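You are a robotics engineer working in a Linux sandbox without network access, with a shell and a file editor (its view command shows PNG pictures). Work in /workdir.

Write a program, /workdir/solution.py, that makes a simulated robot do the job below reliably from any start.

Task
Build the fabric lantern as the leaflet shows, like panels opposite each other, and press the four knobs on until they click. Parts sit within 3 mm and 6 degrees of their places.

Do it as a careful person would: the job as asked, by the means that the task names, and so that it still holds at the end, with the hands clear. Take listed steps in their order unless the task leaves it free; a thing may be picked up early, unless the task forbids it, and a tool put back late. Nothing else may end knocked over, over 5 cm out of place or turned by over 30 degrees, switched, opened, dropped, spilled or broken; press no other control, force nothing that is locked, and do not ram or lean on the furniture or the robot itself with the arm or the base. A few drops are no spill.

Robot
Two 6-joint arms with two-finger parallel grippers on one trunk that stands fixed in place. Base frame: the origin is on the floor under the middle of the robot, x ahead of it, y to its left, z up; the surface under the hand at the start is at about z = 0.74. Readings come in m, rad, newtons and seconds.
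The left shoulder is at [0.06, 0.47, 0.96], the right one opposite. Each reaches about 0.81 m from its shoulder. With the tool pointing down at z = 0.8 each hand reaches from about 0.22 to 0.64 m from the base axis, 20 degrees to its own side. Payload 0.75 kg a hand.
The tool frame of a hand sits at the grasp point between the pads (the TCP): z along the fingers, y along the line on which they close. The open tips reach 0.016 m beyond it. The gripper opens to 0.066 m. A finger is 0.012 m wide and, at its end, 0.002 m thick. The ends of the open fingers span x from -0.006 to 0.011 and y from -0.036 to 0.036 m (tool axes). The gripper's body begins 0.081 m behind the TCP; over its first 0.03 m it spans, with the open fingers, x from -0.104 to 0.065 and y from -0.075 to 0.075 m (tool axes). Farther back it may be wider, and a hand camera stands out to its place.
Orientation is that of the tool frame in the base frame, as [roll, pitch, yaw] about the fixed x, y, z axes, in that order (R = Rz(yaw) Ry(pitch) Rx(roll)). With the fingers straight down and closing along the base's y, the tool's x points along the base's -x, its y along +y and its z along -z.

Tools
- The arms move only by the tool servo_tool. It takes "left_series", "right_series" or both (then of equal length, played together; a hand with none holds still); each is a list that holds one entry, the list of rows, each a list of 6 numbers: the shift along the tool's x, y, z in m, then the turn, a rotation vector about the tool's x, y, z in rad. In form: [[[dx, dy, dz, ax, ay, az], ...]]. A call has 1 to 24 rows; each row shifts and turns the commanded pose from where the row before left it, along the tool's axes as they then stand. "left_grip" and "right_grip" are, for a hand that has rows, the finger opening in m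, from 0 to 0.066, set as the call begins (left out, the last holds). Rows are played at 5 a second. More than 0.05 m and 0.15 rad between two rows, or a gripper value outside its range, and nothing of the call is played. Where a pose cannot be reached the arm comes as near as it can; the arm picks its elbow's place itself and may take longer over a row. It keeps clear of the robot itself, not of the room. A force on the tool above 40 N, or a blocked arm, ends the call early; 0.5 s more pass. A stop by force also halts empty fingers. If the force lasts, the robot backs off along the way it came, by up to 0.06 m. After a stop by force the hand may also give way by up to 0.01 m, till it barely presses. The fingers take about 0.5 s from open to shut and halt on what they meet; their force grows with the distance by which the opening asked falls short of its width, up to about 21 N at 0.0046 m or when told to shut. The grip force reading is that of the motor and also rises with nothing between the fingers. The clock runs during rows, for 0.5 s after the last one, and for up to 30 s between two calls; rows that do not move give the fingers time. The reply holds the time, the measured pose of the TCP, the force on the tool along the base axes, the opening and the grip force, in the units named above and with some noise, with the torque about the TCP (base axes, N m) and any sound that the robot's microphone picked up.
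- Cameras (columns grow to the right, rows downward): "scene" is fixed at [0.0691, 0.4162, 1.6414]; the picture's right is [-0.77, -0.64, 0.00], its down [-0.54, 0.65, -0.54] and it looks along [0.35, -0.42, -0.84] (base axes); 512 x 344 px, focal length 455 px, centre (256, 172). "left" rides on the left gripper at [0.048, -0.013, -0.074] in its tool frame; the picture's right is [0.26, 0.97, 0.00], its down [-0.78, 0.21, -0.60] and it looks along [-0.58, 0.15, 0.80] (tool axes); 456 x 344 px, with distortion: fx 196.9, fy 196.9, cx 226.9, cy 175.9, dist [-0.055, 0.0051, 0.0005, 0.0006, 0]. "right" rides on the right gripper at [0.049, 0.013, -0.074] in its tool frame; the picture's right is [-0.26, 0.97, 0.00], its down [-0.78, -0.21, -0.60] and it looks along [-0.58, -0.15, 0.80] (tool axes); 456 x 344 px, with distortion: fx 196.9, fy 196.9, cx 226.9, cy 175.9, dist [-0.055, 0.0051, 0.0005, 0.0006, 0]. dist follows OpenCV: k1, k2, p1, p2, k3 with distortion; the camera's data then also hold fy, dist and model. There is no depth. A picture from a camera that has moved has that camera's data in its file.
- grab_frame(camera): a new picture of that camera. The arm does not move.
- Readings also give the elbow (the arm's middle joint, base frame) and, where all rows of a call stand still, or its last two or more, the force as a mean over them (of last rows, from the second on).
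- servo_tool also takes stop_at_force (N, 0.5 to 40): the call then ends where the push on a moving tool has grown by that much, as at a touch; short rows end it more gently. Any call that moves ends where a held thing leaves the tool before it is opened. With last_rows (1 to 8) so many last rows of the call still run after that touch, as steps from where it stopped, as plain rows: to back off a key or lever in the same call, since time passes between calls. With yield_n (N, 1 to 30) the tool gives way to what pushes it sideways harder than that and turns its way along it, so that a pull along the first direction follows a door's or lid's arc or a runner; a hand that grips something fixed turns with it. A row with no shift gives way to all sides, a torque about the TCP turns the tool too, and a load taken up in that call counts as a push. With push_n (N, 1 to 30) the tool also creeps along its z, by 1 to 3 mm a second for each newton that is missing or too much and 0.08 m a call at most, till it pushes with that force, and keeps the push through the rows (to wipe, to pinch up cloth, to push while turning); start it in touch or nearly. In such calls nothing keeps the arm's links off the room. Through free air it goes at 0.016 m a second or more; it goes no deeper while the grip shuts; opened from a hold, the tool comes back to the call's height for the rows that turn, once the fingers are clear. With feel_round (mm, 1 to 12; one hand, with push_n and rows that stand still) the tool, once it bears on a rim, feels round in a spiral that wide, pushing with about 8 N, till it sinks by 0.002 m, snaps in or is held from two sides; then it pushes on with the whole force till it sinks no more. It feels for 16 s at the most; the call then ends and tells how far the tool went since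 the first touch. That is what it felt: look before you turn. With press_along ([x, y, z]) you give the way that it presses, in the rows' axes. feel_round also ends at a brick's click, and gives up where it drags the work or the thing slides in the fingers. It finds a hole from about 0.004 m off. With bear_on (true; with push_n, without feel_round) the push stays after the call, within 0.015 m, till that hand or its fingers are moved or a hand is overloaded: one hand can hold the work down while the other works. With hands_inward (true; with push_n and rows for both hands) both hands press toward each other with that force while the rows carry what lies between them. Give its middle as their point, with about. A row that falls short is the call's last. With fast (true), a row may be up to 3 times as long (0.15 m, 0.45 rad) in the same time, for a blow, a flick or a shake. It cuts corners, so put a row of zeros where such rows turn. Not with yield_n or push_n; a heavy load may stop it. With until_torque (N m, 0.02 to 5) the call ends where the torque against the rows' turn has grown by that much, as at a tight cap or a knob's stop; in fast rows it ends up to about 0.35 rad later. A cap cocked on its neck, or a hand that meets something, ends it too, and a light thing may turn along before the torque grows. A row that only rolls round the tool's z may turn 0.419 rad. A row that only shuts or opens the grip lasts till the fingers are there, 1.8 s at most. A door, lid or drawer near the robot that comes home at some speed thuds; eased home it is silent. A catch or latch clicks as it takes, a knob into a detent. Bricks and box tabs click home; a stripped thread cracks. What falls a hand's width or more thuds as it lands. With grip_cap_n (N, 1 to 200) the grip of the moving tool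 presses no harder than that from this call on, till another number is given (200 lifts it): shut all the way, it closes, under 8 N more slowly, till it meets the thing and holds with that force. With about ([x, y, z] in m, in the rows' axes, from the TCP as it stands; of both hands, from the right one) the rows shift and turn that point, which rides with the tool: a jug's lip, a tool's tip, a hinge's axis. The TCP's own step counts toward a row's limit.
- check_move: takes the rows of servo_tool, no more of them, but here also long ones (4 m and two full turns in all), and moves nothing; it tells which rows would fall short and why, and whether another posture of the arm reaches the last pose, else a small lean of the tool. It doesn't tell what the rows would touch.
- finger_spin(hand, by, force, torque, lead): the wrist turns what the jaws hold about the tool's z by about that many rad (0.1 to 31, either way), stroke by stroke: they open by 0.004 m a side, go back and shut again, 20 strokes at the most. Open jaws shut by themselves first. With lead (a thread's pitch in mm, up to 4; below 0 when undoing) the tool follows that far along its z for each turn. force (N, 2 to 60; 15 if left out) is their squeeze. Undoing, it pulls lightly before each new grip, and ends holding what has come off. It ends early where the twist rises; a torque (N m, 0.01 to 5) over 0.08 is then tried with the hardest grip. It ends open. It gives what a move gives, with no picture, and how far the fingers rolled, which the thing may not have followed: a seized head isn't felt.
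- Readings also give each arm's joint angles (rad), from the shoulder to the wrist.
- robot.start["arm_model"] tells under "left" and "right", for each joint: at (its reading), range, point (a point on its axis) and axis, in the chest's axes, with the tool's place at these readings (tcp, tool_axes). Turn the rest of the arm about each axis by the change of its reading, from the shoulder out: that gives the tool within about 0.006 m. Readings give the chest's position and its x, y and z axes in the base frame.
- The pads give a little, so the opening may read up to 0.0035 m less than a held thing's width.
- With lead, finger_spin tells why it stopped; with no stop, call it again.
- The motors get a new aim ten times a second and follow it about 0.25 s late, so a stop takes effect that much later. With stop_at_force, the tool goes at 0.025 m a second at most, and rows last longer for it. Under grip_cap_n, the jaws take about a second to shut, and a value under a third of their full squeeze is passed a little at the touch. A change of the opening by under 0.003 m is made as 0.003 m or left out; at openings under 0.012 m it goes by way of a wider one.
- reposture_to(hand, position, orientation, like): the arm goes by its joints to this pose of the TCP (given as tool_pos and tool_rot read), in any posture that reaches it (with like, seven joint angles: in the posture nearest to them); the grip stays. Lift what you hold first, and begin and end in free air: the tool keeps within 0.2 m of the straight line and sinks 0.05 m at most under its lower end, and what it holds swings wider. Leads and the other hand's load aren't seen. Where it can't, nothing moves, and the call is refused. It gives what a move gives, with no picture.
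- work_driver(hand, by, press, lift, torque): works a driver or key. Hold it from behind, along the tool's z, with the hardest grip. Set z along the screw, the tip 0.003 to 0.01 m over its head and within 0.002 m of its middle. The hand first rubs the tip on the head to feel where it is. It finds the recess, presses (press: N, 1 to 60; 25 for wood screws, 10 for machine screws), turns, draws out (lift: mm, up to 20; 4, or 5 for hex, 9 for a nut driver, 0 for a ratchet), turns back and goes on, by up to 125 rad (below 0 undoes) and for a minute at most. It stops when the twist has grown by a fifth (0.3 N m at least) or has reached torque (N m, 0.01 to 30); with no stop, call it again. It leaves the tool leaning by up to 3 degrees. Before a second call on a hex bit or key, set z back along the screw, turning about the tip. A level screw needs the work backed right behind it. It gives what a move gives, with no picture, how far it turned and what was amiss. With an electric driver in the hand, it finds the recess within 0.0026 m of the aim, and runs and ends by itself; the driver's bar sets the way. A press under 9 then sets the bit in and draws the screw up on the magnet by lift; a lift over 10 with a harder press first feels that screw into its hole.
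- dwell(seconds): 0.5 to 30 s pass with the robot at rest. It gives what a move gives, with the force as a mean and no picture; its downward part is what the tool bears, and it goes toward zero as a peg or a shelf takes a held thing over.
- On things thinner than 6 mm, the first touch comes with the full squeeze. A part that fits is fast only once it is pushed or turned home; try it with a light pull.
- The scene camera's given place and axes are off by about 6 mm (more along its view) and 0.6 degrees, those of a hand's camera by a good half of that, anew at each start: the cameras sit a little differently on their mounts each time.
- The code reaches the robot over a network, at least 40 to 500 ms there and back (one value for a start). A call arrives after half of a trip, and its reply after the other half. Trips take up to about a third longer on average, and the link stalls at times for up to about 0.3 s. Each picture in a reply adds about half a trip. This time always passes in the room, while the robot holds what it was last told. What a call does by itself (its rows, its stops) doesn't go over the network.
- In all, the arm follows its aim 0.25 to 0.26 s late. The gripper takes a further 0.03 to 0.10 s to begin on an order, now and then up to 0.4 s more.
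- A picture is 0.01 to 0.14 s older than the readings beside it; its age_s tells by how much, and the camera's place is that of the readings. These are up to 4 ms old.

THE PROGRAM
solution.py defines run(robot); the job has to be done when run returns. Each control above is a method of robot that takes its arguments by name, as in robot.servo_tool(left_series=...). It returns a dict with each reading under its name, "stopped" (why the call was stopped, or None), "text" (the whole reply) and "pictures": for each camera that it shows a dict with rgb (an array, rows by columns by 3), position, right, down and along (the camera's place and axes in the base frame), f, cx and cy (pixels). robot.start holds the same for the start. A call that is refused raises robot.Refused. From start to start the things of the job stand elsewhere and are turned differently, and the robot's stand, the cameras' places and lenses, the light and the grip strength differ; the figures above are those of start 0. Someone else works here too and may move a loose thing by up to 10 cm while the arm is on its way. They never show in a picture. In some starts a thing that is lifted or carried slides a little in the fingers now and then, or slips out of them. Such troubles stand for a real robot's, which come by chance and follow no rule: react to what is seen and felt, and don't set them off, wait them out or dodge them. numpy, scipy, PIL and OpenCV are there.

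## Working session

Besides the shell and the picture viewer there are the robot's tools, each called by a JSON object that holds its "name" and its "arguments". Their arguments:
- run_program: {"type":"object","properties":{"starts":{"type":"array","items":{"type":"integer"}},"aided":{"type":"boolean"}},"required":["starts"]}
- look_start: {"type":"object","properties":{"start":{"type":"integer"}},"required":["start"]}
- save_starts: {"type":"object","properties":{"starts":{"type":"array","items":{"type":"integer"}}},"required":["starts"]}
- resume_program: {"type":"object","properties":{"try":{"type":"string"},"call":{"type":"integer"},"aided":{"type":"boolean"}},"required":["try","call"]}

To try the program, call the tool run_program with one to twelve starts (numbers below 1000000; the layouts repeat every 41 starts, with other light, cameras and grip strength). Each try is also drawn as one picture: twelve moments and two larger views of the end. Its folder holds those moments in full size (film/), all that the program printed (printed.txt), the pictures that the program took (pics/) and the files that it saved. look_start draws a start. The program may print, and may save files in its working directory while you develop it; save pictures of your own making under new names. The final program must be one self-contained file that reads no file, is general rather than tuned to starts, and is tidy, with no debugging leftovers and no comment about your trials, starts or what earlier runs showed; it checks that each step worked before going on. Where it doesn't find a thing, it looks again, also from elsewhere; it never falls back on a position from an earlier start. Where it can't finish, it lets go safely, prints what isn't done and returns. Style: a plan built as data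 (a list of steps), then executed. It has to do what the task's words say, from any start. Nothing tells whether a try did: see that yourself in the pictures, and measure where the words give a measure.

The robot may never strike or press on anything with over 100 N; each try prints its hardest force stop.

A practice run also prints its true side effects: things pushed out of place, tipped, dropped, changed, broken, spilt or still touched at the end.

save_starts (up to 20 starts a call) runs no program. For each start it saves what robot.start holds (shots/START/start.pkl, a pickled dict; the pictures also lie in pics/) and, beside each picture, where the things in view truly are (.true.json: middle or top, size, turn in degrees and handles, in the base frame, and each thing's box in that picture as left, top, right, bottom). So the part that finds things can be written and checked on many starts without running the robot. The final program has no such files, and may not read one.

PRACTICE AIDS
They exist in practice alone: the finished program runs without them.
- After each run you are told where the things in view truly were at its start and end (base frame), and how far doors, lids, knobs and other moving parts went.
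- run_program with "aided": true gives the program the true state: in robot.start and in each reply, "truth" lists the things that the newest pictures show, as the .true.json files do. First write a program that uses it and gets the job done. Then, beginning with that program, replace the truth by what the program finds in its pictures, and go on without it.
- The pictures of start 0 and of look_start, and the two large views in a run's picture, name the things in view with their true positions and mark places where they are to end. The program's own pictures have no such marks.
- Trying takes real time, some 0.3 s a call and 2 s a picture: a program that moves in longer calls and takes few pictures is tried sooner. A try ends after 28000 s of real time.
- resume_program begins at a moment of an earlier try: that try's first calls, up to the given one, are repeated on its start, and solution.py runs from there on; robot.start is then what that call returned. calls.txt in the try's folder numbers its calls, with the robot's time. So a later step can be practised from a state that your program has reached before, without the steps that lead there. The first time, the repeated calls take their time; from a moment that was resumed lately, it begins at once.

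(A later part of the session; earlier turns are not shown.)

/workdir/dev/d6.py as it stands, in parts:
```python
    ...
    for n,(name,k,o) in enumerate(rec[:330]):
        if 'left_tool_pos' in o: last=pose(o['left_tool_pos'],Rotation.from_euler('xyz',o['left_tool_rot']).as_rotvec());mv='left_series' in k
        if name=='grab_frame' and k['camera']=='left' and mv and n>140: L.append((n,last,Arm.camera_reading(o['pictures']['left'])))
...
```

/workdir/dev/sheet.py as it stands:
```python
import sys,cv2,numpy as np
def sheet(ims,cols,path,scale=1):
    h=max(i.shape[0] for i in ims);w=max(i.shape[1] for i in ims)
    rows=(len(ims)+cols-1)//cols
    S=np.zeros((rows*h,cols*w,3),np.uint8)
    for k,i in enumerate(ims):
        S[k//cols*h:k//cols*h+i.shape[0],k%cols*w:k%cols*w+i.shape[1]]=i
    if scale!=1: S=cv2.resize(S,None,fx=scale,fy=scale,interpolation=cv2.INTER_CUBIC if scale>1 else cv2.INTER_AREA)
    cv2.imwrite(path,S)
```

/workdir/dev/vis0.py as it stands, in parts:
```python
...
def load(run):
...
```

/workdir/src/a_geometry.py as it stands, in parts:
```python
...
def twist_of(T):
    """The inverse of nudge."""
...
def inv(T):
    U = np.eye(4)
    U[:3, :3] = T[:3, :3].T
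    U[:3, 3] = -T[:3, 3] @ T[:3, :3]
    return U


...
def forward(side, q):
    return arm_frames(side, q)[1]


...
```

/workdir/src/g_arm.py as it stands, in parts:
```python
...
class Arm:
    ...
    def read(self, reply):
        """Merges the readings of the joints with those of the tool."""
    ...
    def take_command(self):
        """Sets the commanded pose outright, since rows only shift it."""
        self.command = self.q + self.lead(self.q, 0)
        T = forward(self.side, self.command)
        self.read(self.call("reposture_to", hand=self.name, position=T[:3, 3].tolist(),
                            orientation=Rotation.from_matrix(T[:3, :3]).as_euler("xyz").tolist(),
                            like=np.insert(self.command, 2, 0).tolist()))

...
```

```bash
cd /workdir; cat dev/pecks.py dev/bias.py dev/ov.py; python dev/pecks.py 022 | cut -c1-400; python dev/ov.py 022_start11 229 230
```

```text
# per insertion: settles (s), and pecks with the perceived offset and the depths read
import sys,glob,re
EN={'cup':6,'candle':17,'post':16,'red':140,'cream':140,'top':19,'knob':11}
for d in sorted(glob.glob('/workdir/runs/%s*'%sys.argv[1])):
    print('##',d[-10:],end='');on=False
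    for l in open(d+'/log.txt'):
        w=l.split()
        if '>insert' in l: on=not sys.argv[2:] or w[3].split('[')[0] in sys.argv[2:];e=EN[w[3].split('[')[0]];on and print('\n'+w[1],w[3].split('[')[0],end=' ')
        if '>let_go' in l or '>put_back' in l: on=False
        if on and 'OFF' in l:
            o=[float(x) for x in re.search(r'OFF \[(.*?)\]',l)[1].split()]
            if w[2]=='again': a=o;fresh=True
            elif w[2]=='move':
                if fresh and a[2]<e+8+20*(e>100) and (int(w[4])<7 or e>100) and o[2]<e+.5: print('(%.1f %.1f y%.0f:%.1f'%(a[0],a[1],a[5],e-o[2]),end='');second=True
                elif fresh: print('s',end='');second=False
                elif second: print(',%.1f)'%(e-o[2]) if o[2]<e else ')',end='');second=False
                fresh=False
    print()
import sys,glob,re,pickle,numpy as np
from scipy.spatial.transform import Rotation
from scipy.optimize import minimize
from scipy.special import ndtr
np.set_printoptions(suppress=True,precision=2,linewidth=200);R=[]
for d in sum((sorted(glob.glob('/workdir/runs/%s*'%a)) for a in sys.argv[1:]),[]):
    rec,_=pickle.load(open(d+'/rec2.pkl','rb'));on=False
    for l in open(d+'/log.txt'):
        w=l.split()
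        if '>insert' in l: on=w[3].startswith('post') and 'base' in l
        if '>let_go' in l or '>put_back' in l: on=False
        if 'out of reach' in l: break
        if on and 'OFF' in l:
            o=[float(x) for x in re.search(r'OFF \[(.*?)\]',l)[1].split()]
            if w[2]=='again': a=o;fresh=True
            elif w[2]=='move':
                if fresh and a[2]<24 and int(w[4])<7 and o[2]<16.8:
                    r=rec[int(w[1][1:])][2];h={'l':'left','r':'right'}[w[3]];p=np.array(r[h+'_tool_pos'])
                    t=min((t for t in r['truth'] if 'post' in t['name']),key=lambda t:np.linalg.norm(t['centre']-p));z=np.exp(1j*np.radians(t['yaw']))
                    x=Rotation.from_euler('xyz',r[h+'_tool_rot']).as_matrix()[:,0]@[1,1j,0];rad=(p-[.06,.47 if h=='left' else -.47,0])@[1,1j,0]
                    v=(a[0]+1j*a[1])*z;dv=(o[0]+1j*o[1])*z-v;R.append((v/z,v/x*abs(x),v/rad*abs(rad),v,dv/rad*abs(rad),16-o[2]>2.2))
                fresh=False
R=np.array(R);ok=R[:,-1].real>0;print(len(R),ok.mean())
for s in (ok,~ok): print('drift r,t',np.round(R[s,4].mean(),2),R[s,4].real.std().round(2),R[s,4].imag.std().round(2))
for k,n in enumerate(('post','tool','radial','world')):
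    def nll(p):
        f=lambda u:ndtr((p[2]-u)/p[3])-ndtr((-p[2]-u)/p[3]);P=(f(R[:,k].real-p[0])*f(R[:,k].imag-p[1])).clip(1e-4,1-1e-4);return -np.log(np.where(ok,P,1-P)).sum()
    r=minimize(nll,[0,0,1.2,.8],method='Nelder-Mead');print(n,r.x,round(r.fun,1))
import sys,glob,cv2;sys.path.insert(0,'/workdir/dev')
from sheet import sheet
ims=[]
for a in sys.argv[1:]:
    if 'start' in a: run=a;continue
    n,*c=a.split(':');im=cv2.imread(glob.glob(f'{run if run[0]==chr(47) else "/workdir/runs/"+run}/o{int(n):04d}*.jpg')[0])
    if c:
        x,y,r=map(int,c);im=cv2.resize(cv2.getRectSubPix(im,(2*r,2*r),(x,y)),(480,480),interpolation=cv2.INTER_CUBIC)
    cv2.putText(im,n,(5,20),0,.7,(0,0,255),2);ims.append(im)
big=ims[0].shape[1]>500
sheet(ims,min(len(ims),2 if big and len(ims)<5 else 3),'/workdir/v/a.png',(1 if len(ims)==1 else .8 if len(ims)<5 else .55) if big else 1)
## 022_start1
## 22_start10
## 22_start11
c138 cup s(0.6 -0.9 y1:2.6,6.8)
c165 candle ss(0.9 -0.3 y0:3.6,8.6)
c197 post ss(0.5 -0.1 y4:0.2)ss(0.3 1.2 y-1:0.0)sssss(-0.2 2.1 y-4:0.2)ssssssss(1.2 -1.0 y-1:0.9)sssssssssssssssssss
c396 post sss(0.5 0.0 y3:0.5)ssssssss(-0.1 1.0 y-1:1.1)ssss(-0.7 -0.7 y2:0.3)s(-0.7 1.1 y-3:0.9)sss(1.2 0.9 y1:0.8)ssssss
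c556 post ss(0.2 1.1 y-1:0.1)ssssssssssss(-1.0 -0.1 y1:0.0)sssssssssssssss(-1.5 0.5 y-0:1.3)s(1.5 -0.9 y-2:-0.4)
c728 post sssssssss(0.1 0.2 y-6:0.8)s(-0.2 1.9 y-2:-0.3)ss(-0.6 0.3 y-1:-0.3)sssssssssss(1.6 -0.4 y-1:-0.1)s(-0.4 -0.5 y-1:0.3)sssss
c909 post sssssssssssssssss(0.7 1.7 y-2:0.6)sssss(-0.2 2.1 y4:0.6)sssssss
c1084 post s(1.0 0.5 y0:0.1)sssssssssssssssssssss(-0.3 -0.5 y3:-0.4)ssssssss
c1260 post sssssssssssssssssssssssss(2.4 -0.3 y1:-0.4)sssssss
c1440 post sssssssss(0.5 1.2 y2:0.1)s(-1.3 -0.0 y3:-0.3)sssssssssssssssssssss
## 22_start12
## 22_start13
## 22_start14
c260 cup s(0.4 0.3 y-0:2.8,6.5)
c286 candle s(0.9 0.3 y1:2.6,8.1)
c309 post ssss(-0.8 0.8 y-2:1.5)s(1.0 0.2 y-0:-0.1)s(0.9 2.2 y4:0.9)sssss(-0.3 0.1 y-0:7.8,10.3)
c406 post sss(0.4 -0.8 y-0:0.2)sss(0.0 1.4 y0:-0.2)sss(1.4 0.6 y1:-0.2)sssss(-0.1 0.7 y-1:0.7)ssssssssssss(2.9 0.8 y2:0.0)
c586 post s(1.0 0.2 y-1:0.7)sss(0.2 0.2 y2:0.2)ssssssssssss(0.1 2.1 y2:-0.4)ssss(2.2 -1.1 y2:0.2)sssss
c757 post ss(0.4 0.1 y6:2.6,5.1)sssssss(1.8 -0.2 y4:0.9)ssssssssssssssss
c911 post ssss(1.1 0.8 y1:2.6,7.1)
c945 post ss(0.2 0.9 y-1:0.3)ss(-1.5 -0.7 y-3:0.5)s(-1.3 1.7 y1:2.1)ss(0.4 0.2 y0:1.0)s(-0.1 -0.3 y-1:-0.1)s(0.4 2.1 y0:2.2)s(-1.3 0.2 y-0:0.1)sss(1.1 -1.7 y-0:0.5)s(-1.9 0.8 y-2:2.9,7.6)
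c1077 post s(-0.4 0.2 y-1:2.6,7.3)
c1100 post ss(0.3 -0.6 y3:-0.4)ssssss(0.6 0.8 y2:-0.4)s(0.9 -0.9 y-0:0.2)ss(-0.8 -1.8 y3:2.3)sssssssssss(1.2 -1.2 y0:2.9,6.7)
c1256 red s(-0.6 -0.1 y-3:1.2)s(-0.1 -1.3 y-2:1.7)s(0.7 0.5 y-2:2.6,7.6)
c1304 red s(-1.0 -0.3 y-2:3.1,5.4)
c1332 cream s(0.0 0.2 y1:5.2,9.6)
c1358 cream s(0.4 0.4 y4:3.3,7.9)
c1388 top s(0.3 -1.4 y-2:3.7,9.2)
c1414 knob ss(-0.4 1.1 y-1:5.3)s(0.5 0.5 y0:8.0,10.7)
c1468 knob s(0.2 -0.1 y-1:7.4,11.6)
c1506 knob sssss(0.4 -1.1 y-2:4.3)s(0.6 -0.3 y1:11.2,11.5)
c1578 knob ssss(-0.8 0.5 y3:7.4,10.6)
## 22_start15
## 22_start23
## 022_start5
## 022_start7
c106 cup s(-0.9 0.5 y7:5.2,6.4)
c128 candle s(1.0 -0.6 y-3:2.3)s(-0.3 1.3 y-2:2.6,8.7)
c161 post sss(0.7 0.6 y-0:0.2)s(-0.4 -0.2 y2:0.0)s(0.2 1.6 y2:0.3)sss(-0.8 0.5 y-0:-0.1)ss(1.8 -1.0 y1:0.0)ssss(1.4 0.7 y2:1.2)s(0.1 -1.5 y1:0.0)sssssssssss(2.3 2.6 y4:-0.4)sss(1.2 -0.3 y-3:0.1)s(-0.7 -2.0 y0:-0.1)
c367 post s(0.2 0.0 y4:2.9,8.3)
c394 post s(-1.2 -0.2 y-1:0.6)s(-0.4 -1.2 y-1:0.7)ssssss(-2.6 -1.3 y-2:-0.4)sss(0.4 -1.7 y-3:0.4)s(0.9 -0.2 y-3:0.4)s(-1.5 -2.3 y-2:2.9,7.4)
c496 post sss(-0.4 0.5 y-3:0.4)s(1.2 0.0 y2:0.7)s(0.3 0.7 y4:-0.3)sss(1.6 0.4 y2:0.0)ssssssss(1.3 1.4 y2:0.7)ss(-1.6 -0.7 y3:0.6)ssssss(0.0 -2.0 y4:0.2)sssss(-2.0 0.6 y-0:-0.2)s
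c694 post s(1.1 0.2 y3:5.3)sssssssssssssssss(-1.0 0.7 y2:-0.3)sssssssss(1.8 -0.7 y-3:0.0)s(-2.2 -0.5 y-2:0.3)s(0.3 1.8 y2:-0.2)sssss
c894 post s(0.2 -0.6 y4:2.9,6.4)
c918 post ss(-0.4 1.2 y-6:2.5,8.4)
c955 post sss(0.0 0.6 y2:0.3)s(-0.6 -0.4 y1:2.8,8.2)
c997 post ss(-0.8 -0.0 y4:0.0)ss(0.4 -0.3 y4:2.8,8.7)
c1041 red s(-0.9 0.2 y-0:5.8,8.4)
c1065 red ss(0.1 -0.5 y-1:4.6,8.2)
c1094 cream s(-0.6 0.8 y0:4.1,8.1)
c1119 cream sss(-0.3 0.1 y-4:3.2,8.2)
c1154 top sss(0.6 1.1 y2:1.6)ss(-0.3 0.3 y-2:1.8)s(-0.8 1.2 y-1:2.1)s(-0.1 -0.6 y-2:6.8,9.9)
c1230 knob sss(-0.0 -1.1 y-4:7.9,11.4)
c1278 knob sss(0.6 0.1 y4:7.7,11.5)
c1326 knob sss(0.3 -0.9 y3:3.0)ss(1.1 0.7 y4:3.8)s(-0.6 -0.3 y-3:5.8)s(1.7 -0.5 y2:1.5)ss(-0.3 1.6 y1:3.7)s(1.1 1.4 y0:4.1)s(0.5 -1.5 y1:3.8)s(2.9 0.0 y3:4.0)ss(-1.3 0.0 y-0:3.3)s(1.4 -2.0 y5:3.6)ss(2.3 1.0 y0:5.5)s(-1.6 -2.1 y1:3.2)s(-0.4 0.5 y2:7.0,9.9)
c1520 knob s(0.6 -0.3 y4:7.3,11.4)
## 022_start8
c85 cup s(1.0 -0.3 y1:3.0,7.0)
c110 candle s(0.1 -0.8 y4:1.7)s(-0.8 -0.3 y-2:2.8,8.8)
c169 post ssssssssssssssssssssssss
c305 post sssssssssssssssss(-0.2 1.5 y-0:2.8,6.3)
c417 post ss(0.3 0.0 y-5:-0.1)s(-0.3 -0.5 y2:1.2)s(-1.6 -0.0 y0:0.9)sss(-0.3 -1.4 y-1:1.3)s(-0.4 2.1 y-1:0.0)ss(-1.6 -1.5 y-0:3.9,7.9)
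c509 post sssssssssssssssssssssssss
c655 post ssssssssssssssssssssssss
c793 post sssssssss(0.8 1.0 y-4:-0.4)s(1.0 0.0 y2:1.9)ssss(-0.1 -0.7 y7:-0.4)sss(1.1 -0.7 y-4:0.9)s(-0.2 1.5 y1:0.4)s(-0.4 0.8 y1:1.3)sssss(3.1 0.8 y1:0.2)
c955 post s(0.6 0.7 y-1:-0.3)sssssssssssssssssssssss
c1091 post ssss(-0.2 0.1 y-2:-0.2)ssssss(1.2 0.3 y3:0.1)sssssssssssssss
c1245 post sssssssssssssssssssssssss
c1392 post sssssssssssssssssssssssss
c1536 post ssssss(1.2 0.2 y1:-0.2)ssssssssssssssssssss
## 022_start9
c75 cup s(0.7 -0.8 y3:3.5,7.2)
c101 candle ssss(0.9 0.9 y2:0.3)s(-0.0 -1.1 y1:1.4)ssssssssss(-0.5 2.6 y0:0.5)s(-1.4 -0.3 y2:0.7)sss(0.7 2.2 y1:3.5,7.8)
c249 post sssssss(-0.4 0.3 y4:0.7)ssssss
c335 post s(-0.7 1.0 y3:0.0,0.2)ssssssssssss(-0.5 0.1 y-1:-0.3)sssssssssss
c484 post ss(0.1 -0.2 y1:-0.3)s(0.5 1.0 y0:1.0)sss(-0.8 0.1 y-1:0.0)s(1.4 0.6 y-2:2.0)s(-1.1 2.0 y1:0.1)sssss(0.1 -2.1 y0:-0.2)ssss(-1.7 0.4 y6:0.5)ssss(2.2 -0.2 y2:-0.2)ssssssss
c686 post ss(0.1 0.6 y-1:1.4)ss(0.7 0.4 y-0:0.1)ssssss(-0.7 -1.3 y0:0.5)ss(1.9 1.7 y4:-0.2)ss(1.6 -0.9 y-0:0.3)sss(-2.0 -0.2 y-0:-0.1)ss(1.7 0.3 y-0:0.8)s(-1.1 -0.6 y5:0.2)ssss(-0.9 2.4 y2:-0.2)s(-1.3 0.9 y-3:-0.3)sss
c886 post ssss(0.5 0.7 y-1:1.7)ss(0.8 -0.7 y-0:-0.1)s(0.2 2.8 y-1:-0.2)ss(1.2 0.9 y1:1.2)sss(-1.4 0.2 y-2:0.1)s(-1.4 1.7 y3:0.6)s(-1.0 -1.3 y-1:-0.3)ss(1.5 -0.8 y1:0.1)sssssssss(-0.6 2.3 y3:13.1)s
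c1073 post ssssssssssssss(-1.1 -0.5 y1:3.4,6.8)
```

View /workdir/v/a.png

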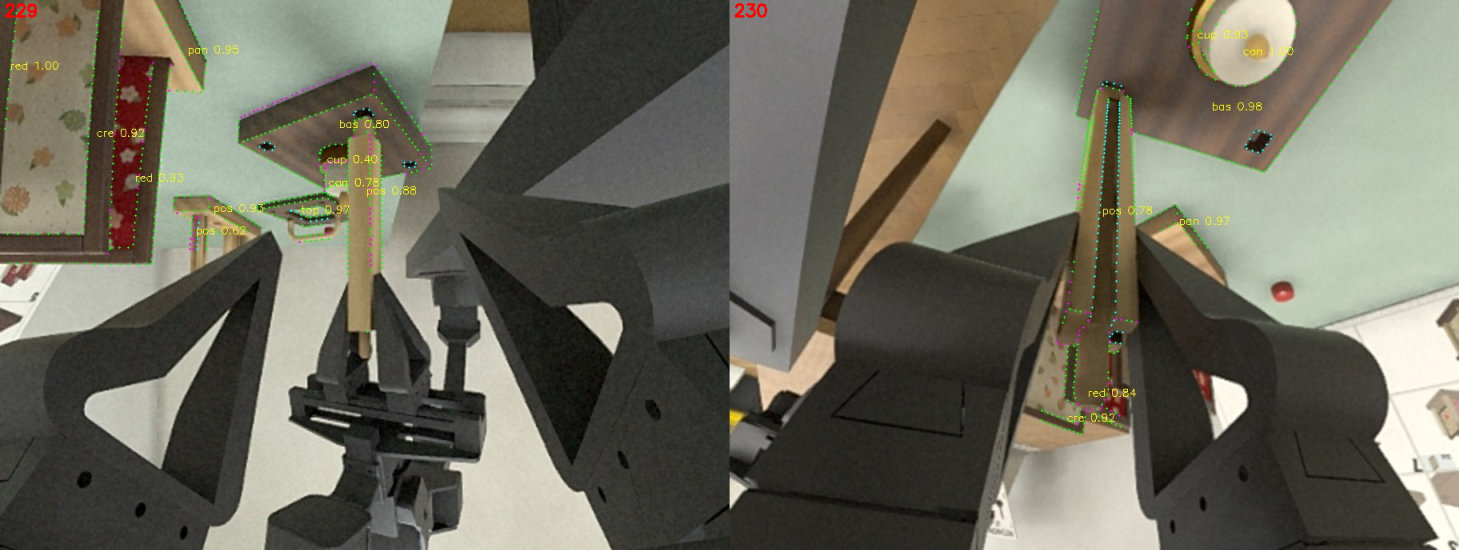

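```bash
cd /workdir; cat dev/mv.py; python dev/mv.py 022_start11 202 250 | cut -c1-200; python - <<'E'
import pickle,numpy as np
rec,mv=pickle.load(open('runs/022_start11/rec2.pkl','rb'))
for n in range(200,250):
    r=rec[n][2]
    if r.get('truth') and rec[n][0]=='servo_tool':
        print(n,[(t['centre'],t['tilt'],t['foot_top_z'][0]) for t in r['truth'] if 'grooved' in t['name'] and t['centre'][1]<0],end='; ')
print([ (t['centre'],t['yaw']) for t in r['truth'] if 'base' in t['name']])
E
```

```text
import pickle,sys,numpy as np
np.set_printoptions(suppress=True,precision=0,linewidth=200)
rec,M=pickle.load(open(f'/workdir/runs/{sys.argv[1]}/rec2.pkl','rb'));f=lambda x:' '.join('%.0f'%(1e3*v) for v in x)
for side,st,goal,cmd,q,_,pace,held,n,way,l in M:
    if int(sys.argv[2])<=n<=int(sys.argv[3]): print(n,side,'goal',f(goal),'| step',f(goal-st),'| lead',f(cmd-goal),'| miss',f(q-goal))
202 1 goal 1181 790 887 31 1226 131 | step 2 1 7 -1 -9 2 | lead 0 -13 3 -1 -9 -2 | miss -1 3 -5 2 3 -9
205 1 goal 1181 791 886 31 1227 131 | step 2 1 7 -1 -9 2 | lead 1 -15 5 -2 -11 1 | miss -1 2 8 2 -7 -5
206 1 goal 1181 791 886 31 1227 131 | step 2 1 7 -1 -9 2 | lead 1 -16 1 -4 -6 2 | miss -0 2 -6 1 5 3
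209 1 goal 1180 799 898 31 1207 131 | step 0 3 24 -1 -28 -2 | lead 1 -17 4 -4 -9 -4 | miss 1 -2 -8 -1 6 -2
210 1 goal 1181 791 866 31 1247 130 | step 0 -6 -24 1 34 1 | lead 1 -41 -17 -4 -4 -4 | miss -0 1 -2 -3 -3 -1
213 1 goal 1182 788 891 31 1225 132 | step 2 2 7 -1 -9 2 | lead 1 -17 4 2 -9 1 | miss 1 2 0 2 -0 6
214 1 goal 1182 788 891 31 1225 132 | step 2 2 7 -1 -9 2 | lead 1 -19 4 1 -9 -0 | miss -0 1 4 3 -3 -5
215 1 goal 1182 788 891 31 1225 132 | step 2 2 7 -1 -9 2 | lead 1 -19 1 -1 -7 1 | miss -2 -1 -3 6 2 -8
218 1 goal 1182 788 891 32 1225 132 | step 2 2 7 -1 -9 2 | lead 1 -19 3 -4 -8 2 | miss 0 -1 -0 1 -0 3
219 1 goal 1182 788 891 32 1225 132 | step 2 2 7 -1 -9 2 | lead 1 -18 3 -5 -8 1 | miss -0 -1 5 1 -3 -2
222 1 goal 1180 792 909 32 1202 131 | step 0 3 19 -1 -22 2 | lead 1 -18 0 -5 -6 8 | miss 1 -5 -3 1 3 2
223 1 goal 1181 791 866 32 1248 130 | step -1 3 -40 -1 42 -3 | lead 1 -18 -17 -5 -4 -4 | miss 1 -4 -4 1 2 -5
226 1 goal 1183 790 887 32 1226 133 | step 2 1 7 -1 -9 2 | lead 1 -18 0 -5 -6 2 | miss 0 -2 0 -2 -1 2
227 1 goal 1183 790 887 32 1226 133 | step 2 1 7 -1 -9 2 | lead 1 -16 0 -4 -6 1 | miss -1 -2 -4 3 4 0
228 1 goal 1183 790 887 32 1226 133 | step 2 1 7 -1 -9 2 | lead 2 -15 2 -5 -7 1 | miss -1 -1 -2 1 1 -1
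231 1 goal 1183 790 887 32 1226 132 | step 2 1 7 -1 -9 2 | lead 2 -15 3 -6 -8 2 | miss -1 2 -11 1 9 -3
232 1 goal 1183 790 887 32 1226 132 | step 2 1 7 -1 -9 2 | lead 2 -16 9 -6 -13 3 | miss -1 1 1 -1 1 -5
233 1 goal 1183 790 887 32 1226 132 | step 2 1 7 -1 -9 2 | lead 2 -17 9 -6 -14 4 | miss 1 0 2 -2 -3 6
236 -1 goal 16 169 2427 1009 1192 -2723 | step -349 184 -83 -416 378 -155 | lead -6 -3 -13 6 10 -3 | miss 1 1 1 9 0 -1
239 1 goal 1182 792 883 35 1229 129 | step 2 1 7 -1 -9 2 | lead 2 -17 8 -5 -13 3 | miss -0 -2 5 0 -4 -2
242 1 goal 1181 797 900 35 1207 128 | step 0 3 18 -1 -21 3 | lead 2 -16 5 -5 -10 11 | miss 1 -4 -9 3 9 -2
243 1 goal 1180 792 863 35 1249 125 | step -2 -2 -28 -3 33 -1 | lead 2 -16 -17 -4 -4 11 | miss 2 1 -4 2 1 6
246 1 goal 1182 782 902 34 1218 129 | step 2 2 7 -1 -9 2 | lead 2 -16 4 -4 -10 3 | miss 1 1 -0 1 2 5
247 1 goal 1182 782 902 34 1218 129 | step 2 2 7 -1 -9 2 | lead 2 -17 5 -5 -11 2 | miss -2 0 0 1 2 -3
248 1 goal 1182 782 902 34 1218 129 | step 2 2 7 -1 -9 2 | lead 2 -17 4 -5 -12 2 | miss 1 0 -9 1 7 -2
249 1 goal 1182 782 902 34 1218 129 | step 2 2 7 -1 -9 2 | lead 2 -17 8 -6 -15 3 | miss -0 -1 6 1 -5 -5
202 [([0.283, -0.093, 0.854], 0, 0.767)]; 205 [([0.282, -0.093, 0.851], 1, 0.764)]; 206 [([0.282, -0.094, 0.856], 0, 0.768)]; 209 [([0.283, -0.095, 0.851], 0, 0.763)]; 210 [([0.283, -0.095, 0.861], 0, 0.773)]; 213 [([0.28, -0.093, 0.853], 1, 0.766)]; 214 [([0.281, -0.093, 0.853], 1, 0.765)]; 215 [([0.282, -0.093, 0.856], 0, 0.769)]; 218 [([0.281, -0.094, 0.855], 0, 0.768)]; 219 [([0.281, -0.093, 0.854], 0, 0.766)]; 222 [([0.282, -0.094, 0.851], 0, 0.763)]; 223 [([0.282, -0.095, 0.865], 0, 0.777)]; 226 [([0.281, -0.094, 0.856], 0, 0.769)]; 227 [([0.281, -0.094, 0.857], 0, 0.77)]; 228 [([0.281, -0.094, 0.856], 0, 0.769)]; 231 [([0.281, -0.095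, 0.857], 0, 0.77)]; 232 [([0.281, -0.093, 0.854], 1, 0.766)]; 233 [([0.281, -0.094, 0.854], 0, 0.767)]; 236 [([0.281, -0.094, 0.853], 0, 0.766)]; 239 [([0.281, -0.094, 0.854], 0, 0.766)]; 242 [([0.28, -0.095, 0.851], 0, 0.764)]; 243 [([0.281, -0.096, 0.862], 0, 0.774)]; 246 [([0.279, -0.093, 0.854], 0, 0.767)]; 247 [([0.281, -0.092, 0.854], 0, 0.767)]; 248 [([0.28, -0.094, 0.858], 0, 0.77)]; 249 [([0.28, -0.092, 0.854], 0, 0.766)]; [([0.303, -0.026, 0.752], -63.0)]
```

```bash
cd /workdir; export OMP_NUM_THREADS=1; cat > dev/aim.py <<'E'
exec(open('/workdir/src/a_geometry.py').read())
import pickle,sys,glob
np.set_printoptions(suppress=True,precision=1,linewidth=200)
for run in ('022_start7','022_start8','022_start9','022_start11','022_start14'):
    rec,M=pickle.load(open(f'/workdir/runs/{run}/rec2.pkl','rb'))
    G={}
    for side,st,goal,cmd,q,_,pace,held,n,way,l in M:
        if held=='post' and l>=.3: G.setdefault(tuple((goal[:2]*4).round()),[]).append((n,(q-cmd)*1e3,goal,np.sign(goal-st)))
    for k,v in G.items():
        if len(v)<60: continue
        R=np.array([x[1] for x in v]);d=np.diff(R,axis=0)/2**.5
        w,V=np.linalg.eigh(np.cov(d.T));print(run,len(v),v[0][2].round(2).tolist(),'mean',R.mean(0),'sd',d.std(0),'way',np.mean([x[3] for x in v],0))
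        print('    pcs',*['%.1f %s'%(w[i]**.5,V[:,i]) for i in(5,4,3)])
        u=(R-R.mean(0))@[0,0,.5,0,-.5,0];print('    hist',np.histogram(u,np.arange(-12,12.1,1))[0],'ac',[round(np.corrcoef(u[k:],u[:-k])[0,1],2).item() for k in(1,2,3)])
E
python dev/aim.py; ls dev; ls runs | tr '\n' ' '
```

```text
022_start7 90 [1.24, 0.8, 0.94, -0.05, 0.97, 0.1] mean [ 1.3  9.8  7.6 -2.8 11.1  3.2] sd [1.2 2.4 4.8 2.1 4.2 2.8] way [-1.  1.  1. -1. -1.  1.]
    pcs 6.4 [ 0.  -0.3  0.7 -0.  -0.6  0.1] 3.2 [ 0.2  0.   0.  -0.5  0.1  0.8] 2.2 [-0.1  0.1 -0.6  0.2 -0.7  0.3]
    hist [4 0 3 0 2 3 6 1 2 6 4 9 6 7 8 3 5 1 6 2 0 4 1 3] ac [0.53, 0.52, 0.44]
022_start7 158 [1.06, 0.81, 0.9, 0.03, 1.0, -0.11] mean [  7.9  19.   -3.7 -16.4  31.3  17.3] sd [1.4 2.2 4.5 2.7 4.2 3.6] way [-1.  1.  1.  1. -1. -1.]
    pcs 6.0 [-0.   0.2 -0.7 -0.   0.7 -0. ] 4.4 [ 0.2  0.1 -0.  -0.5 -0.   0.8] 2.2 [-0.2 -0.9  0.2 -0.1  0.4  0.1]
    hist [ 1  6  5  4  6  3  4  2 12  5  5 12  5  8  7  4  5  6  7  8 11  5  5  2] ac [0.73, 0.74, 0.72]
022_start8 74 [1.24, 0.81, 0.88, 0.0, 0.98, 0.03] mean [-0.8 10.8 17.4  3.7 -7.3 -3.5] sd [1.3 2.6 5.3 2.1 4.  3.8] way [ 1.  1.  1. -1. -1.  1.]
    pcs 6.8 [ 0.   0.3 -0.7 -0.1  0.5  0.2] 4.2 [-0.2 -0.  -0.3  0.4 -0.  -0.8] 2.0 [-0.1  0.1  0.6  0.2  0.8 -0.1]
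    hist [3 0 2 0 0 3 2 7 6 4 4 1 2 2 3 0 2 2 4 1 3 5 1 3] ac [0.72, 0.8, 0.79]
022_start8 578 [1.25, 0.44, 1.55, -0.02, 0.68, 0.06] mean [-12.7  29.4  20.2  13.6 -22.4 -15.2] sd [1.5 1.2 2.7 3.  3.  3.4] way [ 1.   1.   1.  -0.1 -1.   0.3]
    pcs 4.4 [-0.3  0.  -0.1  0.6  0.1 -0.7] 3.5 [ 0.   0.1 -0.6 -0.1  0.8  0.1] 2.1 [ 0.  -0.1  0.8  0.1  0.6  0.1]
    hist [ 3  4 13  8  7  8  8 10  2  5  7  5  5  5 10  6 10 10  4  8  3  2  2  4] ac [0.99, 0.99, 0.98]
022_start8 78 [1.06, 0.84, 0.83, 0.08, 1.02, -0.17] mean [ -3.4  44.1 -21.    2.2  21.7 -11.4] sd [1.3 1.1 4.7 2.1 4.1 2.5] way [ 1.  1.  1.  1. -1. -1.]
    pcs 6.0 [-0.  -0.   0.8 -0.  -0.6 -0.1] 2.8 [ 0.2 -0.1  0.2 -0.6  0.1  0.7] 2.2 [ 0.1 -0.   0.6 -0.   0.8 -0.3]
    hist [0 1 6 4 0 2 1 1 2 3 0 1 0 0 2 1 4 2 0 0 3 7 0 5] ac [0.89, 0.89, 0.86]
022_start9 185 [0.48, 0.63, 1.16, 0.01, 1.52, 0.41] mean [ -7.   41.6 -61.3   8.5  51.2 -17.7] sd [1.2 4.  4.7 1.4 3.6 2.5] way [ 0.2  1.   1.   0.7 -1.  -1. ]
    pcs 6.0 [ 0.   0.4 -0.7 -0.   0.5  0.1] 3.7 [ 0.1  0.9  0.2 -0.  -0.3  0.1] 2.6 [-0.1  0.2 -0.   0.3 -0.  -0.9]
    hist [3 3 2 3 5 3 2 2 7 3 4 2 3 2 3 2 3 0 1 4 2 3 3 0] ac [0.97, 0.96, 0.96]
022_start11 622 [1.18, 0.79, 0.89, 0.03, 1.23, 0.13] mean [-21.3  38.3 -20.7  21.   42.9 -25.6] sd [3.7 2.1 3.6 2.6 3.2 3.3] way [ 1.  1.  1. -1. -1.  1.]
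    pcs 4.6 [-0.3  0.1 -0.7 -0.   0.6 -0.1] 4.2 [-0.8 -0.1  0.2  0.  -0.2 -0.6] 3.4 [ 0.4  0.2 -0.1  0.7 -0.  -0.6]
    hist [ 7 13  9  4  8  9 12 13 17 13 23 25 35 18 23 25 23 14 15  9 18 21 13 10] ac [0.95, 0.95, 0.95]
022_start14 319 [1.06, 0.81, 0.9, 0.08, 1.01, -0.11] mean [ -5.9  18.  -13.2   8.   19.5  -9.6] sd [1.9 2.6 5.5 2.3 4.5 2.7] way [ 1.  1.  1.  1. -1. -1.]
    pcs 6.9 [-0.   0.2 -0.8 -0.   0.6  0. ] 3.4 [-0.4  0.  -0.   0.5 -0.  -0.7] 2.4 [-0.1 -0.5  0.4  0.   0.8 -0. ]
    hist [ 9  6 15  7 11  5 12 11  9 11  4 11  9 21 13 10 10 13 14  5 15  6  7 10] ac [0.77, 0.73, 0.72]
aim.py
bench.sh
bias.py
build.sh
cal1.pkl
cal1.py
cal2.py
cal3.py
collect.py
colour.py
d1.py
d2.py
d3.py
d4.py
d5.py
d6.py
d7.py
dims.py
e1.py
e2.py
e3.py
e4.py
e5.py
e6.py
e7.py
e8.py
ed.py
edges.pkl
fing.pkl
fing.py
groove.py
ins.sh
k2.py
kin.py
kinsim.py
lag.py
lag2.py
ld.py
lg.sh
mv.py
ov.py
pecks.py
plot.py
rp.py
sheet.py
sum.sh
t1.py
t2.py
t3.py
t4.py
tools.py
tr.py
truth.py
vis0.py
wrap.py
x20.py
002_start1 005_start0 006_start0 007_start14 007_start55 008_start55 009_start55 010_start2 011_start10 011_start19 011_start2 011_start24 012_start19 012_start3 013_start3 014_start3 015_start0 015_start1 015_start2 015_start3 016_start3 017_start3 018_start3 019_start0 019_start2 019_start3 020_start2 021_start1 021_start3 021_start4 021_start5 021_start6 021_start7 022_start1 022_start10 022_start11 022_start12 022_start13 022_start14 022_start15 022_start23 022_start5 022_start7 022_start8 022_start9 
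```

```bash
cd /workdir; export OMP_NUM_THREADS=1; cat dev/plot.py; cat > dev/aim2.py <<'E'
exec(open('/workdir/src/a_geometry.py').read())
import pickle,sys,glob
W,Hh=1500,170;rows=[]
for run,sd in (('022_start8',1),('022_start11',1),('021_start3',1)):
    rec,M=pickle.load(open(f'/workdir/runs/{run}/rec2.pkl','rb'))
    X=[]
    for side,st,goal,cmd,q,_,pace,held,n,way,l in M:
        if side==sd:
            A,B=forward(side,cmd),forward(side,q);t=twist_of(inv(A)@B);X.append([n,*t[:3]*1e3,*t[3:]*1e3/3,l])
    X=np.array(X)
    for part in(1,4):
        im=np.full((Hh,W,3),255,'u1');cv2.line(im,(0,Hh//2),(W,Hh//2),(180,180,180));cv2.line(im,(0,0),(W,0),(0,0,0))
        for n,r in enumerate(rec):
            if r[0]=='reposture_to':cv2.line(im,(int(n/len(rec)*W),0),(int(n/len(rec)*W),Hh),(0,0,0))
        for k,c in enumerate(((0,0,255),(0,160,0),(255,0,0))):
            for x in X: cv2.circle(im,(int(x[0]/len(rec)*W),int(Hh/2-x[part+k]*3.5)),1,c,-1)
        cv2.putText(im,run+(' pos' if part==1 else ' rot'),(5,15),0,.5,(0,0,0));rows.append(im)
cv2.imwrite('v/a.png',np.vstack(rows))
rec,M=pickle.load(open(f'/workdir/runs/022_start11/rec2.pkl','rb'));np.set_printoptions(suppress=True,precision=2)
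print(np.array(rec[219][1]['left_series'][0])*1e3);print(rec[219][2]['text'][:700])
E
python dev/aim2.py
```

```text
import cv2,numpy as np
COL=[(200,0,0),(0,0,220),(0,150,0),(200,0,200),(0,160,200),(0,0,0),(200,200,0)]
def plot(series,title='',w=440,h=260,line=True):
    im=np.full((h,w,3),255,'u1');X=np.concatenate([s[0] for s in series]);Y=np.concatenate([s[1] for s in series])
    x0,x1,y0,y1=X.min(),X.max()+1e-9,Y.min(),Y.max()+1e-9
    P=lambda x,y:(int(40+(x-x0)/(x1-x0)*(w-50)),int(h-20-(y-y0)/(y1-y0)*(h-40)))
    for t in np.linspace(0,1,5):
        y=y0+t*(y1-y0);x=x0+t*(x1-x0);cv2.line(im,P(x0,y),P(x1,y),(225,)*3);cv2.putText(im,'%.3g'%y,(0,P(x0,y)[1]),0,.35,(0,0,0));cv2.putText(im,'%.3g'%x,(P(x,y0)[0]-15,h-5),0,.35,(0,0,0))
    for s,c in zip(series,COL*9):
        p=[P(*a) for a in zip(*s)]
        if line: cv2.polylines(im,[np.array(p)],False,c)
        for a in p: cv2.circle(im,a,2,c,-1)
    cv2.putText(im,title,(50,14),0,.45,(0,0,0));return im
[[ -9.92   0.87 -18.9    4.82 -39.27  -0.04]
 [ -2.48   2.17  -9.29   0.21   1.07   6.08]
 [ 10.59  -3.98  18.49  -2.62  39.23  -2.92]
 [  1.05  -0.7    3.92  -0.75  -0.04  -1.2 ]
 [  0.81  -0.52   2.93  -0.56  -0.03  -0.88]
 [  0.84  -0.52   2.92  -0.55  -0.04  -0.87]
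 [  0.     0.     0.     0.     0.     0.  ]
 [  0.     0.     0.     0.     0.     0.  ]
 [ -0.45   2.89  -0.07  -1.22  -0.3    0.83]
 [  0.     0.     0.     0.     0.     0.  ]]
t: 500.0
left_tool_pos: [0.2821, -0.087, 0.9021]
left_tool_rot: [-3.077, 0.232, 2.107]
left_wrist_force: [2.5, -4.8, 2.5]
left_torque: [0.1, 0.05, 0.05]
left_opening: 0.0173
left_grasp_force: 29.6
left_joint angles: [1.182, 0.787, 0.0, 0.895, 0.033, 1.222, 0.129]
left_elbow: [0.157, 0.2349, 1.1301]
right_tool_pos: [0.2912, -0.2281, 0.9]
right_tool_rot: [-2.799, 0.866, -1.197]
right_wrist_force: [-0.1, 0.0, 0.9]
right_torque: [-0.01, 0.08, -0.01]
right_opening: 0.0559
right_grasp_force: 0.0
right_joint angles: [0.365, -0.016, 0.0, 2.506, 1.422, 0.815, -2.564]
right_elbow: [0.111, -0.4499, 1.261]
left joints allow a turn about the tool's z of: [3.142, -2.793]
chest position: [0.0, -0.0, 0.9601
```

View /workdir/v/a.png

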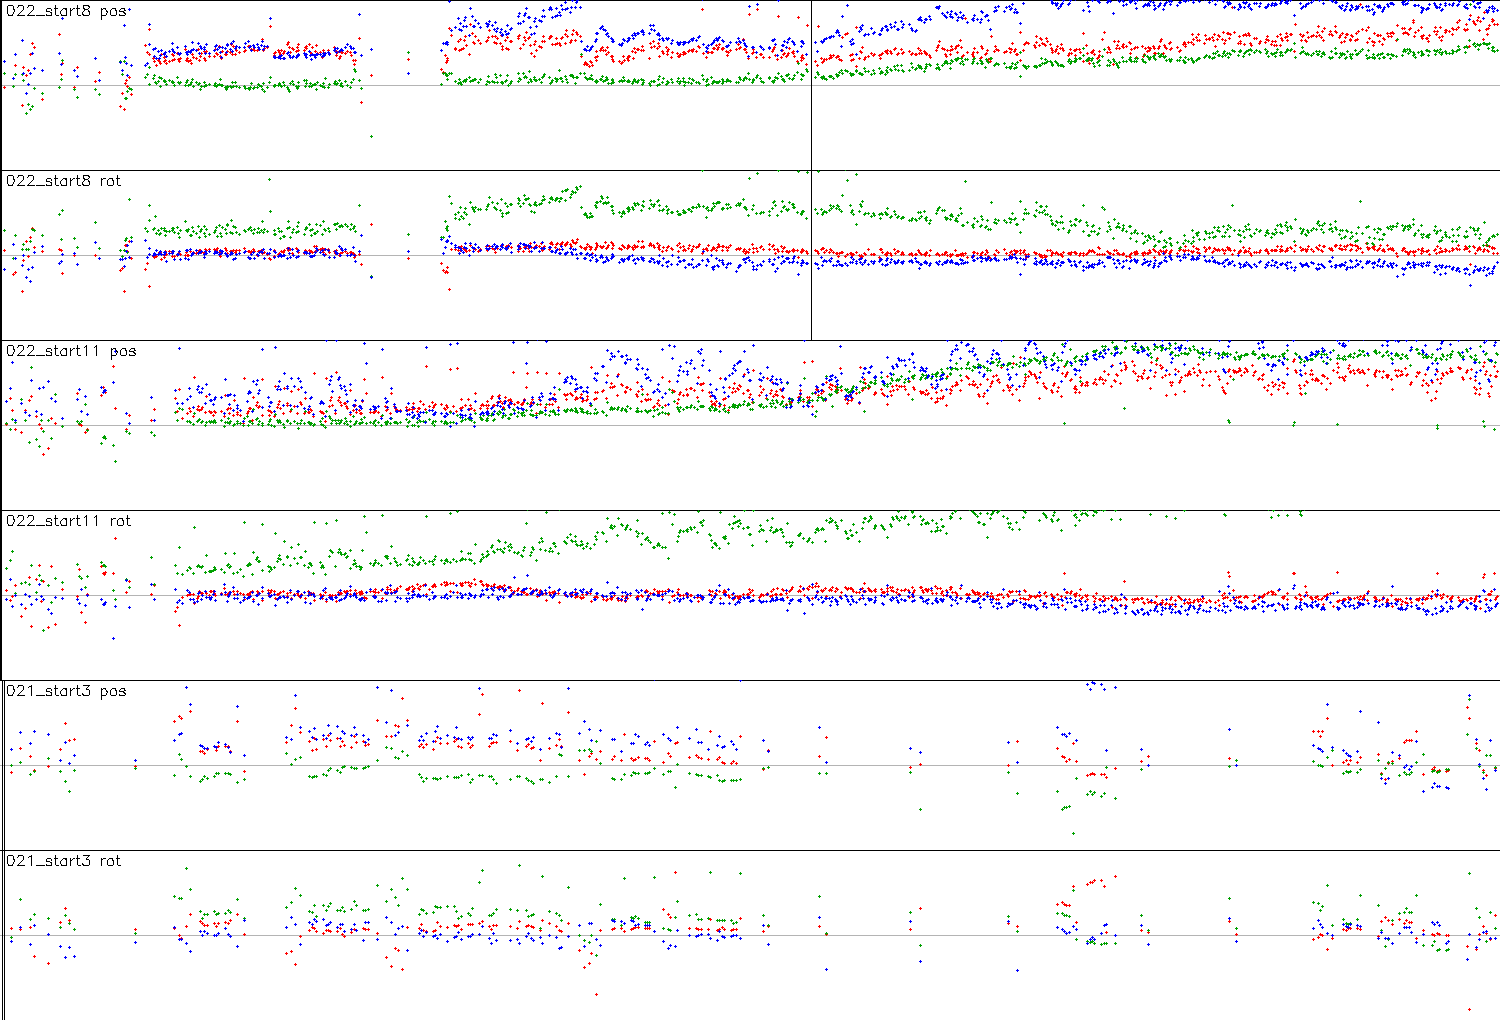

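```bash
cd /workdir; export OMP_NUM_THREADS=1; cat > dev/aim3.py <<'E'
exec(open('/workdir/src/a_geometry.py').read())
import pickle,sys,glob
np.set_printoptions(suppress=True,precision=2,linewidth=200)
for run,lo in (('022_start8',960),('022_start11',200),('022_start9',480)):
    rec,M=pickle.load(open(f'/workdir/runs/{run}/rec2.pkl','rb'))
    X=np.array([[n,*twist_of(inv(forward(side,cmd))@forward(side,q))*1e3] for side,st,goal,cmd,q,_,pace,held,n,way,l in M if held=='post' and l>=.3 and n>lo])
    print(run,len(X))
    for m in(1,2,4,8,16,32,64): d=X[m:,1:]-X[:-m,1:];print(m,(1.48*np.median(abs(d-np.median(d,0)),0)),'mean',np.median(d,0))
rec,M=pickle.load(open(f'/workdir/runs/022_start8/rec2.pkl','rb'))
k=[n for n,r in enumerate(rec) if r[0]=='reposture_to'];print(k)
for side,st,goal,cmd,q,_,pace,held,n,way,l in M:
    if abs(n-k[-1])<14 and side==1: print(n,((q-cmd)*1e3).round(),way,l)
print(rec[k[-1]][2]['text'][-500:])
E
python dev/aim3.py; cat dev/e6.py | head -50
```

```text
022_start8 381
1 [1.51 0.92 0.97 2.1  4.91 2.95] mean [ 0.11  0.01  0.08 -0.07 -0.06  0.12]
2 [1.64 0.92 1.25 2.1  4.72 2.58] mean [ 0.06  0.04  0.02 -0.07  0.24  0.02]
4 [1.73 0.99 1.35 2.35 5.39 2.58] mean [ 0.12  0.07  0.06  0.01 -0.18  0.02]
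8 [1.58 1.04 1.35 2.34 5.36 3.05] mean [ 0.19  0.21  0.03  0.19 -0.57 -0.43]
16 [2.07 1.19 2.16 2.19 7.23 3.41] mean [ 0.32  0.4   0.19  0.24 -0.7  -0.39]
32 [1.99 1.38 2.19 2.7  7.71 4.54] mean [ 0.68  0.61  0.34  0.25 -1.89 -0.78]
64 [2.16 1.43 2.5  2.63 9.04 4.38] mean [ 1.35  0.99  0.32  0.76 -2.44 -0.8 ]
022_start11 622
1 [1.35 0.89 1.56 2.54 3.75 3.24] mean [ 0.03  0.04  0.12 -0.05 -0.08  0.12]
2 [1.63 0.91 2.08 2.66 5.14 3.77] mean [-0.02  0.03  0.1   0.12  0.23  0.19]
4 [1.84 1.   2.97 2.81 6.53 3.6 ] mean [ 0.11  0.08  0.21 -0.09  0.69  0.03]
8 [2.43 1.18 4.63 3.1  8.2  3.83] mean [ 0.14  0.23  0.26 -0.07  1.25 -0.25]
16 [2.33 1.29 4.45 3.23 8.09 3.98] mean [ 0.3   0.41  0.35 -0.13  2.21 -0.19]
32 [2.35 1.87 4.76 4.32 8.51 4.02] mean [ 0.6   0.89  0.95 -0.12  4.27 -0.55]
64 [2.49 2.97 6.57 5.71 9.15 4.56] mean [ 1.22  1.79  1.27 -0.16  7.87 -0.92]
022_start9 286
1 [0.92 0.8  2.1  2.92 3.69 3.42] mean [ 0.03  0.01  0.04  0.08 -0.18  0.11]
2 [1.09 0.95 2.5  3.87 4.5  4.1 ] mean [ 0.12 -0.04 -0.14  0.38 -0.07  0.23]
4 [1.13 1.15 3.72 5.04 6.46 4.46] mean [ 0.02 -0.16 -0.21  0.15 -0.11 -0.01]
8 [1.16 1.53 4.38 5.98 7.71 4.67] mean [ 0.05 -0.02 -0.63  0.59  0.3   0.19]
16 [1.5  1.73 3.8  5.53 6.59 4.69] mean [ 0.01 -0.2  -1.01  1.28  1.3   1.15]
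32 [1.71 2.57 3.69 5.97 8.07 5.26] mean [ 0.33 -0.16 -2.22  2.51  1.93  1.82]
64 [ 3.04  4.85  5.48  8.63 15.66  6.53] mean [ 1.8   0.87 -4.15  5.15  3.31  4.43]
[1, 2, 915]
903 [-4. 25.  0.  7.  9. -0.] [ 0.  1.  1. -1. -1.  0.] 0.6
904 [-7. 25. -6.  7. 16. -5.] [ 0.  1.  1. -1. -1.  0.] 0.5
905 [-8. 25.  1. 11. 12. -9.] [ 0.  1.  1. -1. -1.  0.] 0.4
906 [-8. 26. -5. 10. 16. -7.] [ 0.  1.  1. -1. -1.  0.] 0.3
909 [-11.  21.  -6.  11.  17.  -9.] [ 0.  1.  1. -1. -1.  0.] 0
910 [-8. 49.  7.  8. 14. -6.] [ 0. -1. -1. -1.  1.  0.] 0
919 [-6. 28. -9.  9. 20. -3.] [ 0.  1.  1. -1. -1.  0.] 0.6
922 [ -9.  25. -11.   8.  22.  -5.] [ 0.  1.  1. -1. -1.  0.] 0
923 [-7. 54.  7.  8. 11.  0.] [ 0. -1. -1. -1.  1. -1.] 0
926 [ -6.  27.  -4.  10.  16. -10.] [ 0.  1.  1.  1. -1.  0.] 0.6
927 [-6. 27. -6. 10. 13. -2.] [ 0.  1.  1.  1. -1.  0.] 0.5
928 [-8. 27. -5. 11. 13. -8.] [ 0.  1.  1.  1. -1.  0.] 0.4
_joint angles: [1.241, 0.506, 0.0, 1.386, 0.005, 0.937, 0.031]
left_elbow: [0.1239, 0.283, 1.193]
right_tool_pos: [0.245, -0.2095, 0.8995]
right_tool_rot: [2.977, 0.591, -2.492]
right_wrist_force: [0.9, -0.5, 1.8]
right_torque: [-0.18, 0.06, 0.05]
right_opening: 0.0342
right_grasp_force: 0.2
right_joint angles: [0.962, -0.251, 0.0, 2.562, -0.063, 0.22, 0.319]
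right_elbow: [0.0499, -0.4841, 1.265]
chest position: [-0.0, 0.0001, 0.96]
chest axes: [[1.0, 0.0, 0.0], [0.0, 1.0, 0.0], [0.0, 0.0, 1.0]]
import pickle,sys
def read(o,h,side):
    q=np.delete(o[h+'_joint angles'],2);T=pose(o[h+'_tool_pos'],Rotation.from_euler('xyz',o[h+'_tool_rot']).as_rotvec())
    J=derivative(lambda x:forward(side,x),q);w=1/np.repeat([.0002,.002],3)
    return q+np.linalg.lstsq(np.vstack([J*w[:,None],np.eye(6)/.0007]),np.r_[twist_of(inv(forward(side,q))@T)*w,np.zeros(6)],rcond=None)[0]
def run(r):
    sys.stdout=open('log.txt','w');np.set_printoptions(suppress=True,linewidth=200,precision=1)
    rng=np.random.default_rng(1);D=[];S={'left':1,'right':-1};cmd={};q={}
    def lag(side,q):
        g=gravity_load(side,q)
        return np.array([5.5,-3,-2,3-20*g[3],2.5,6])*1e-3,np.array([-5.5,-4*g[1],-18,-3-20*g[3],-2.5,-6])*1e-3
    def play(W):
        k={}
        for h in W:
            rows=[]
            for qq in W[h]:
                T=forward(S[h],qq);rows.append([float(x) for x in twist_of(inv(cmd[h])@T)]);cmd[h]=T
            k[h+'_series']=[rows]
        return r.servo_tool(**k)
    for rad,z,ti in[(.46,1.05,0),(.5,.92,0),(.62,.92,.4),(.45,.8,0)]:
        if z<.95 and rad>0: zz=z
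        for h in S:
            az=S[h]*.25
            T=pose(shoulder(S[h])*[1,1,0],(0,0,az))@pose((rad,0,max(z,.95)))@turn_y(-ti)@TOOL_DOWN@turn_z(.3)
            o=r.reposture_to(hand=h,position=T[:3,3].tolist(),orientation=Rotation.from_matrix(T[:3,:3]).as_euler('xyz').tolist());cmd[h]=T
        for h in S: q[h]=read(o,h,S[h])
        for i in range(16):
            W={};goal={}
            for h in S:
                sc=[.004,.001][i%2]
                goal[h]=inverse(S[h],forward(S[h],q[h])@nudge(rng.normal(size=6)*[sc,sc,sc,2*sc,2*sc,4*sc]),1)
                hi,lo=lag(S[h],q[h]);c=goal[h]+np.where(goal[h]>q[h],hi,lo)
                W[h]=[c,c,c,c,goal[h]+(hi+lo)/2]
            o=play(W)
            for h in S:
                qn=read(o,h,S[h]);p=r.grab_frame(camera=h)['pictures'][h] if h=='right' else None
                if p: p.pop('rgb')
                D.append(dict(h=h,q0=q[h],goal=goal[h],c=W[h][0],q=qn,o=o,p=p));q[h]=qn
                print(h,(goal[h]-D[-1]['q0'])*1e3,(qn-goal[h])*1e3,twist_of(inv(forward(S[h],goal[h]))@forward(S[h],qn))*1e3,o['t'],o['stopped'],'reach' in o['text'])
    pickle.dump(D,open('d.pkl','wb'));sys.stdout.flush()
```

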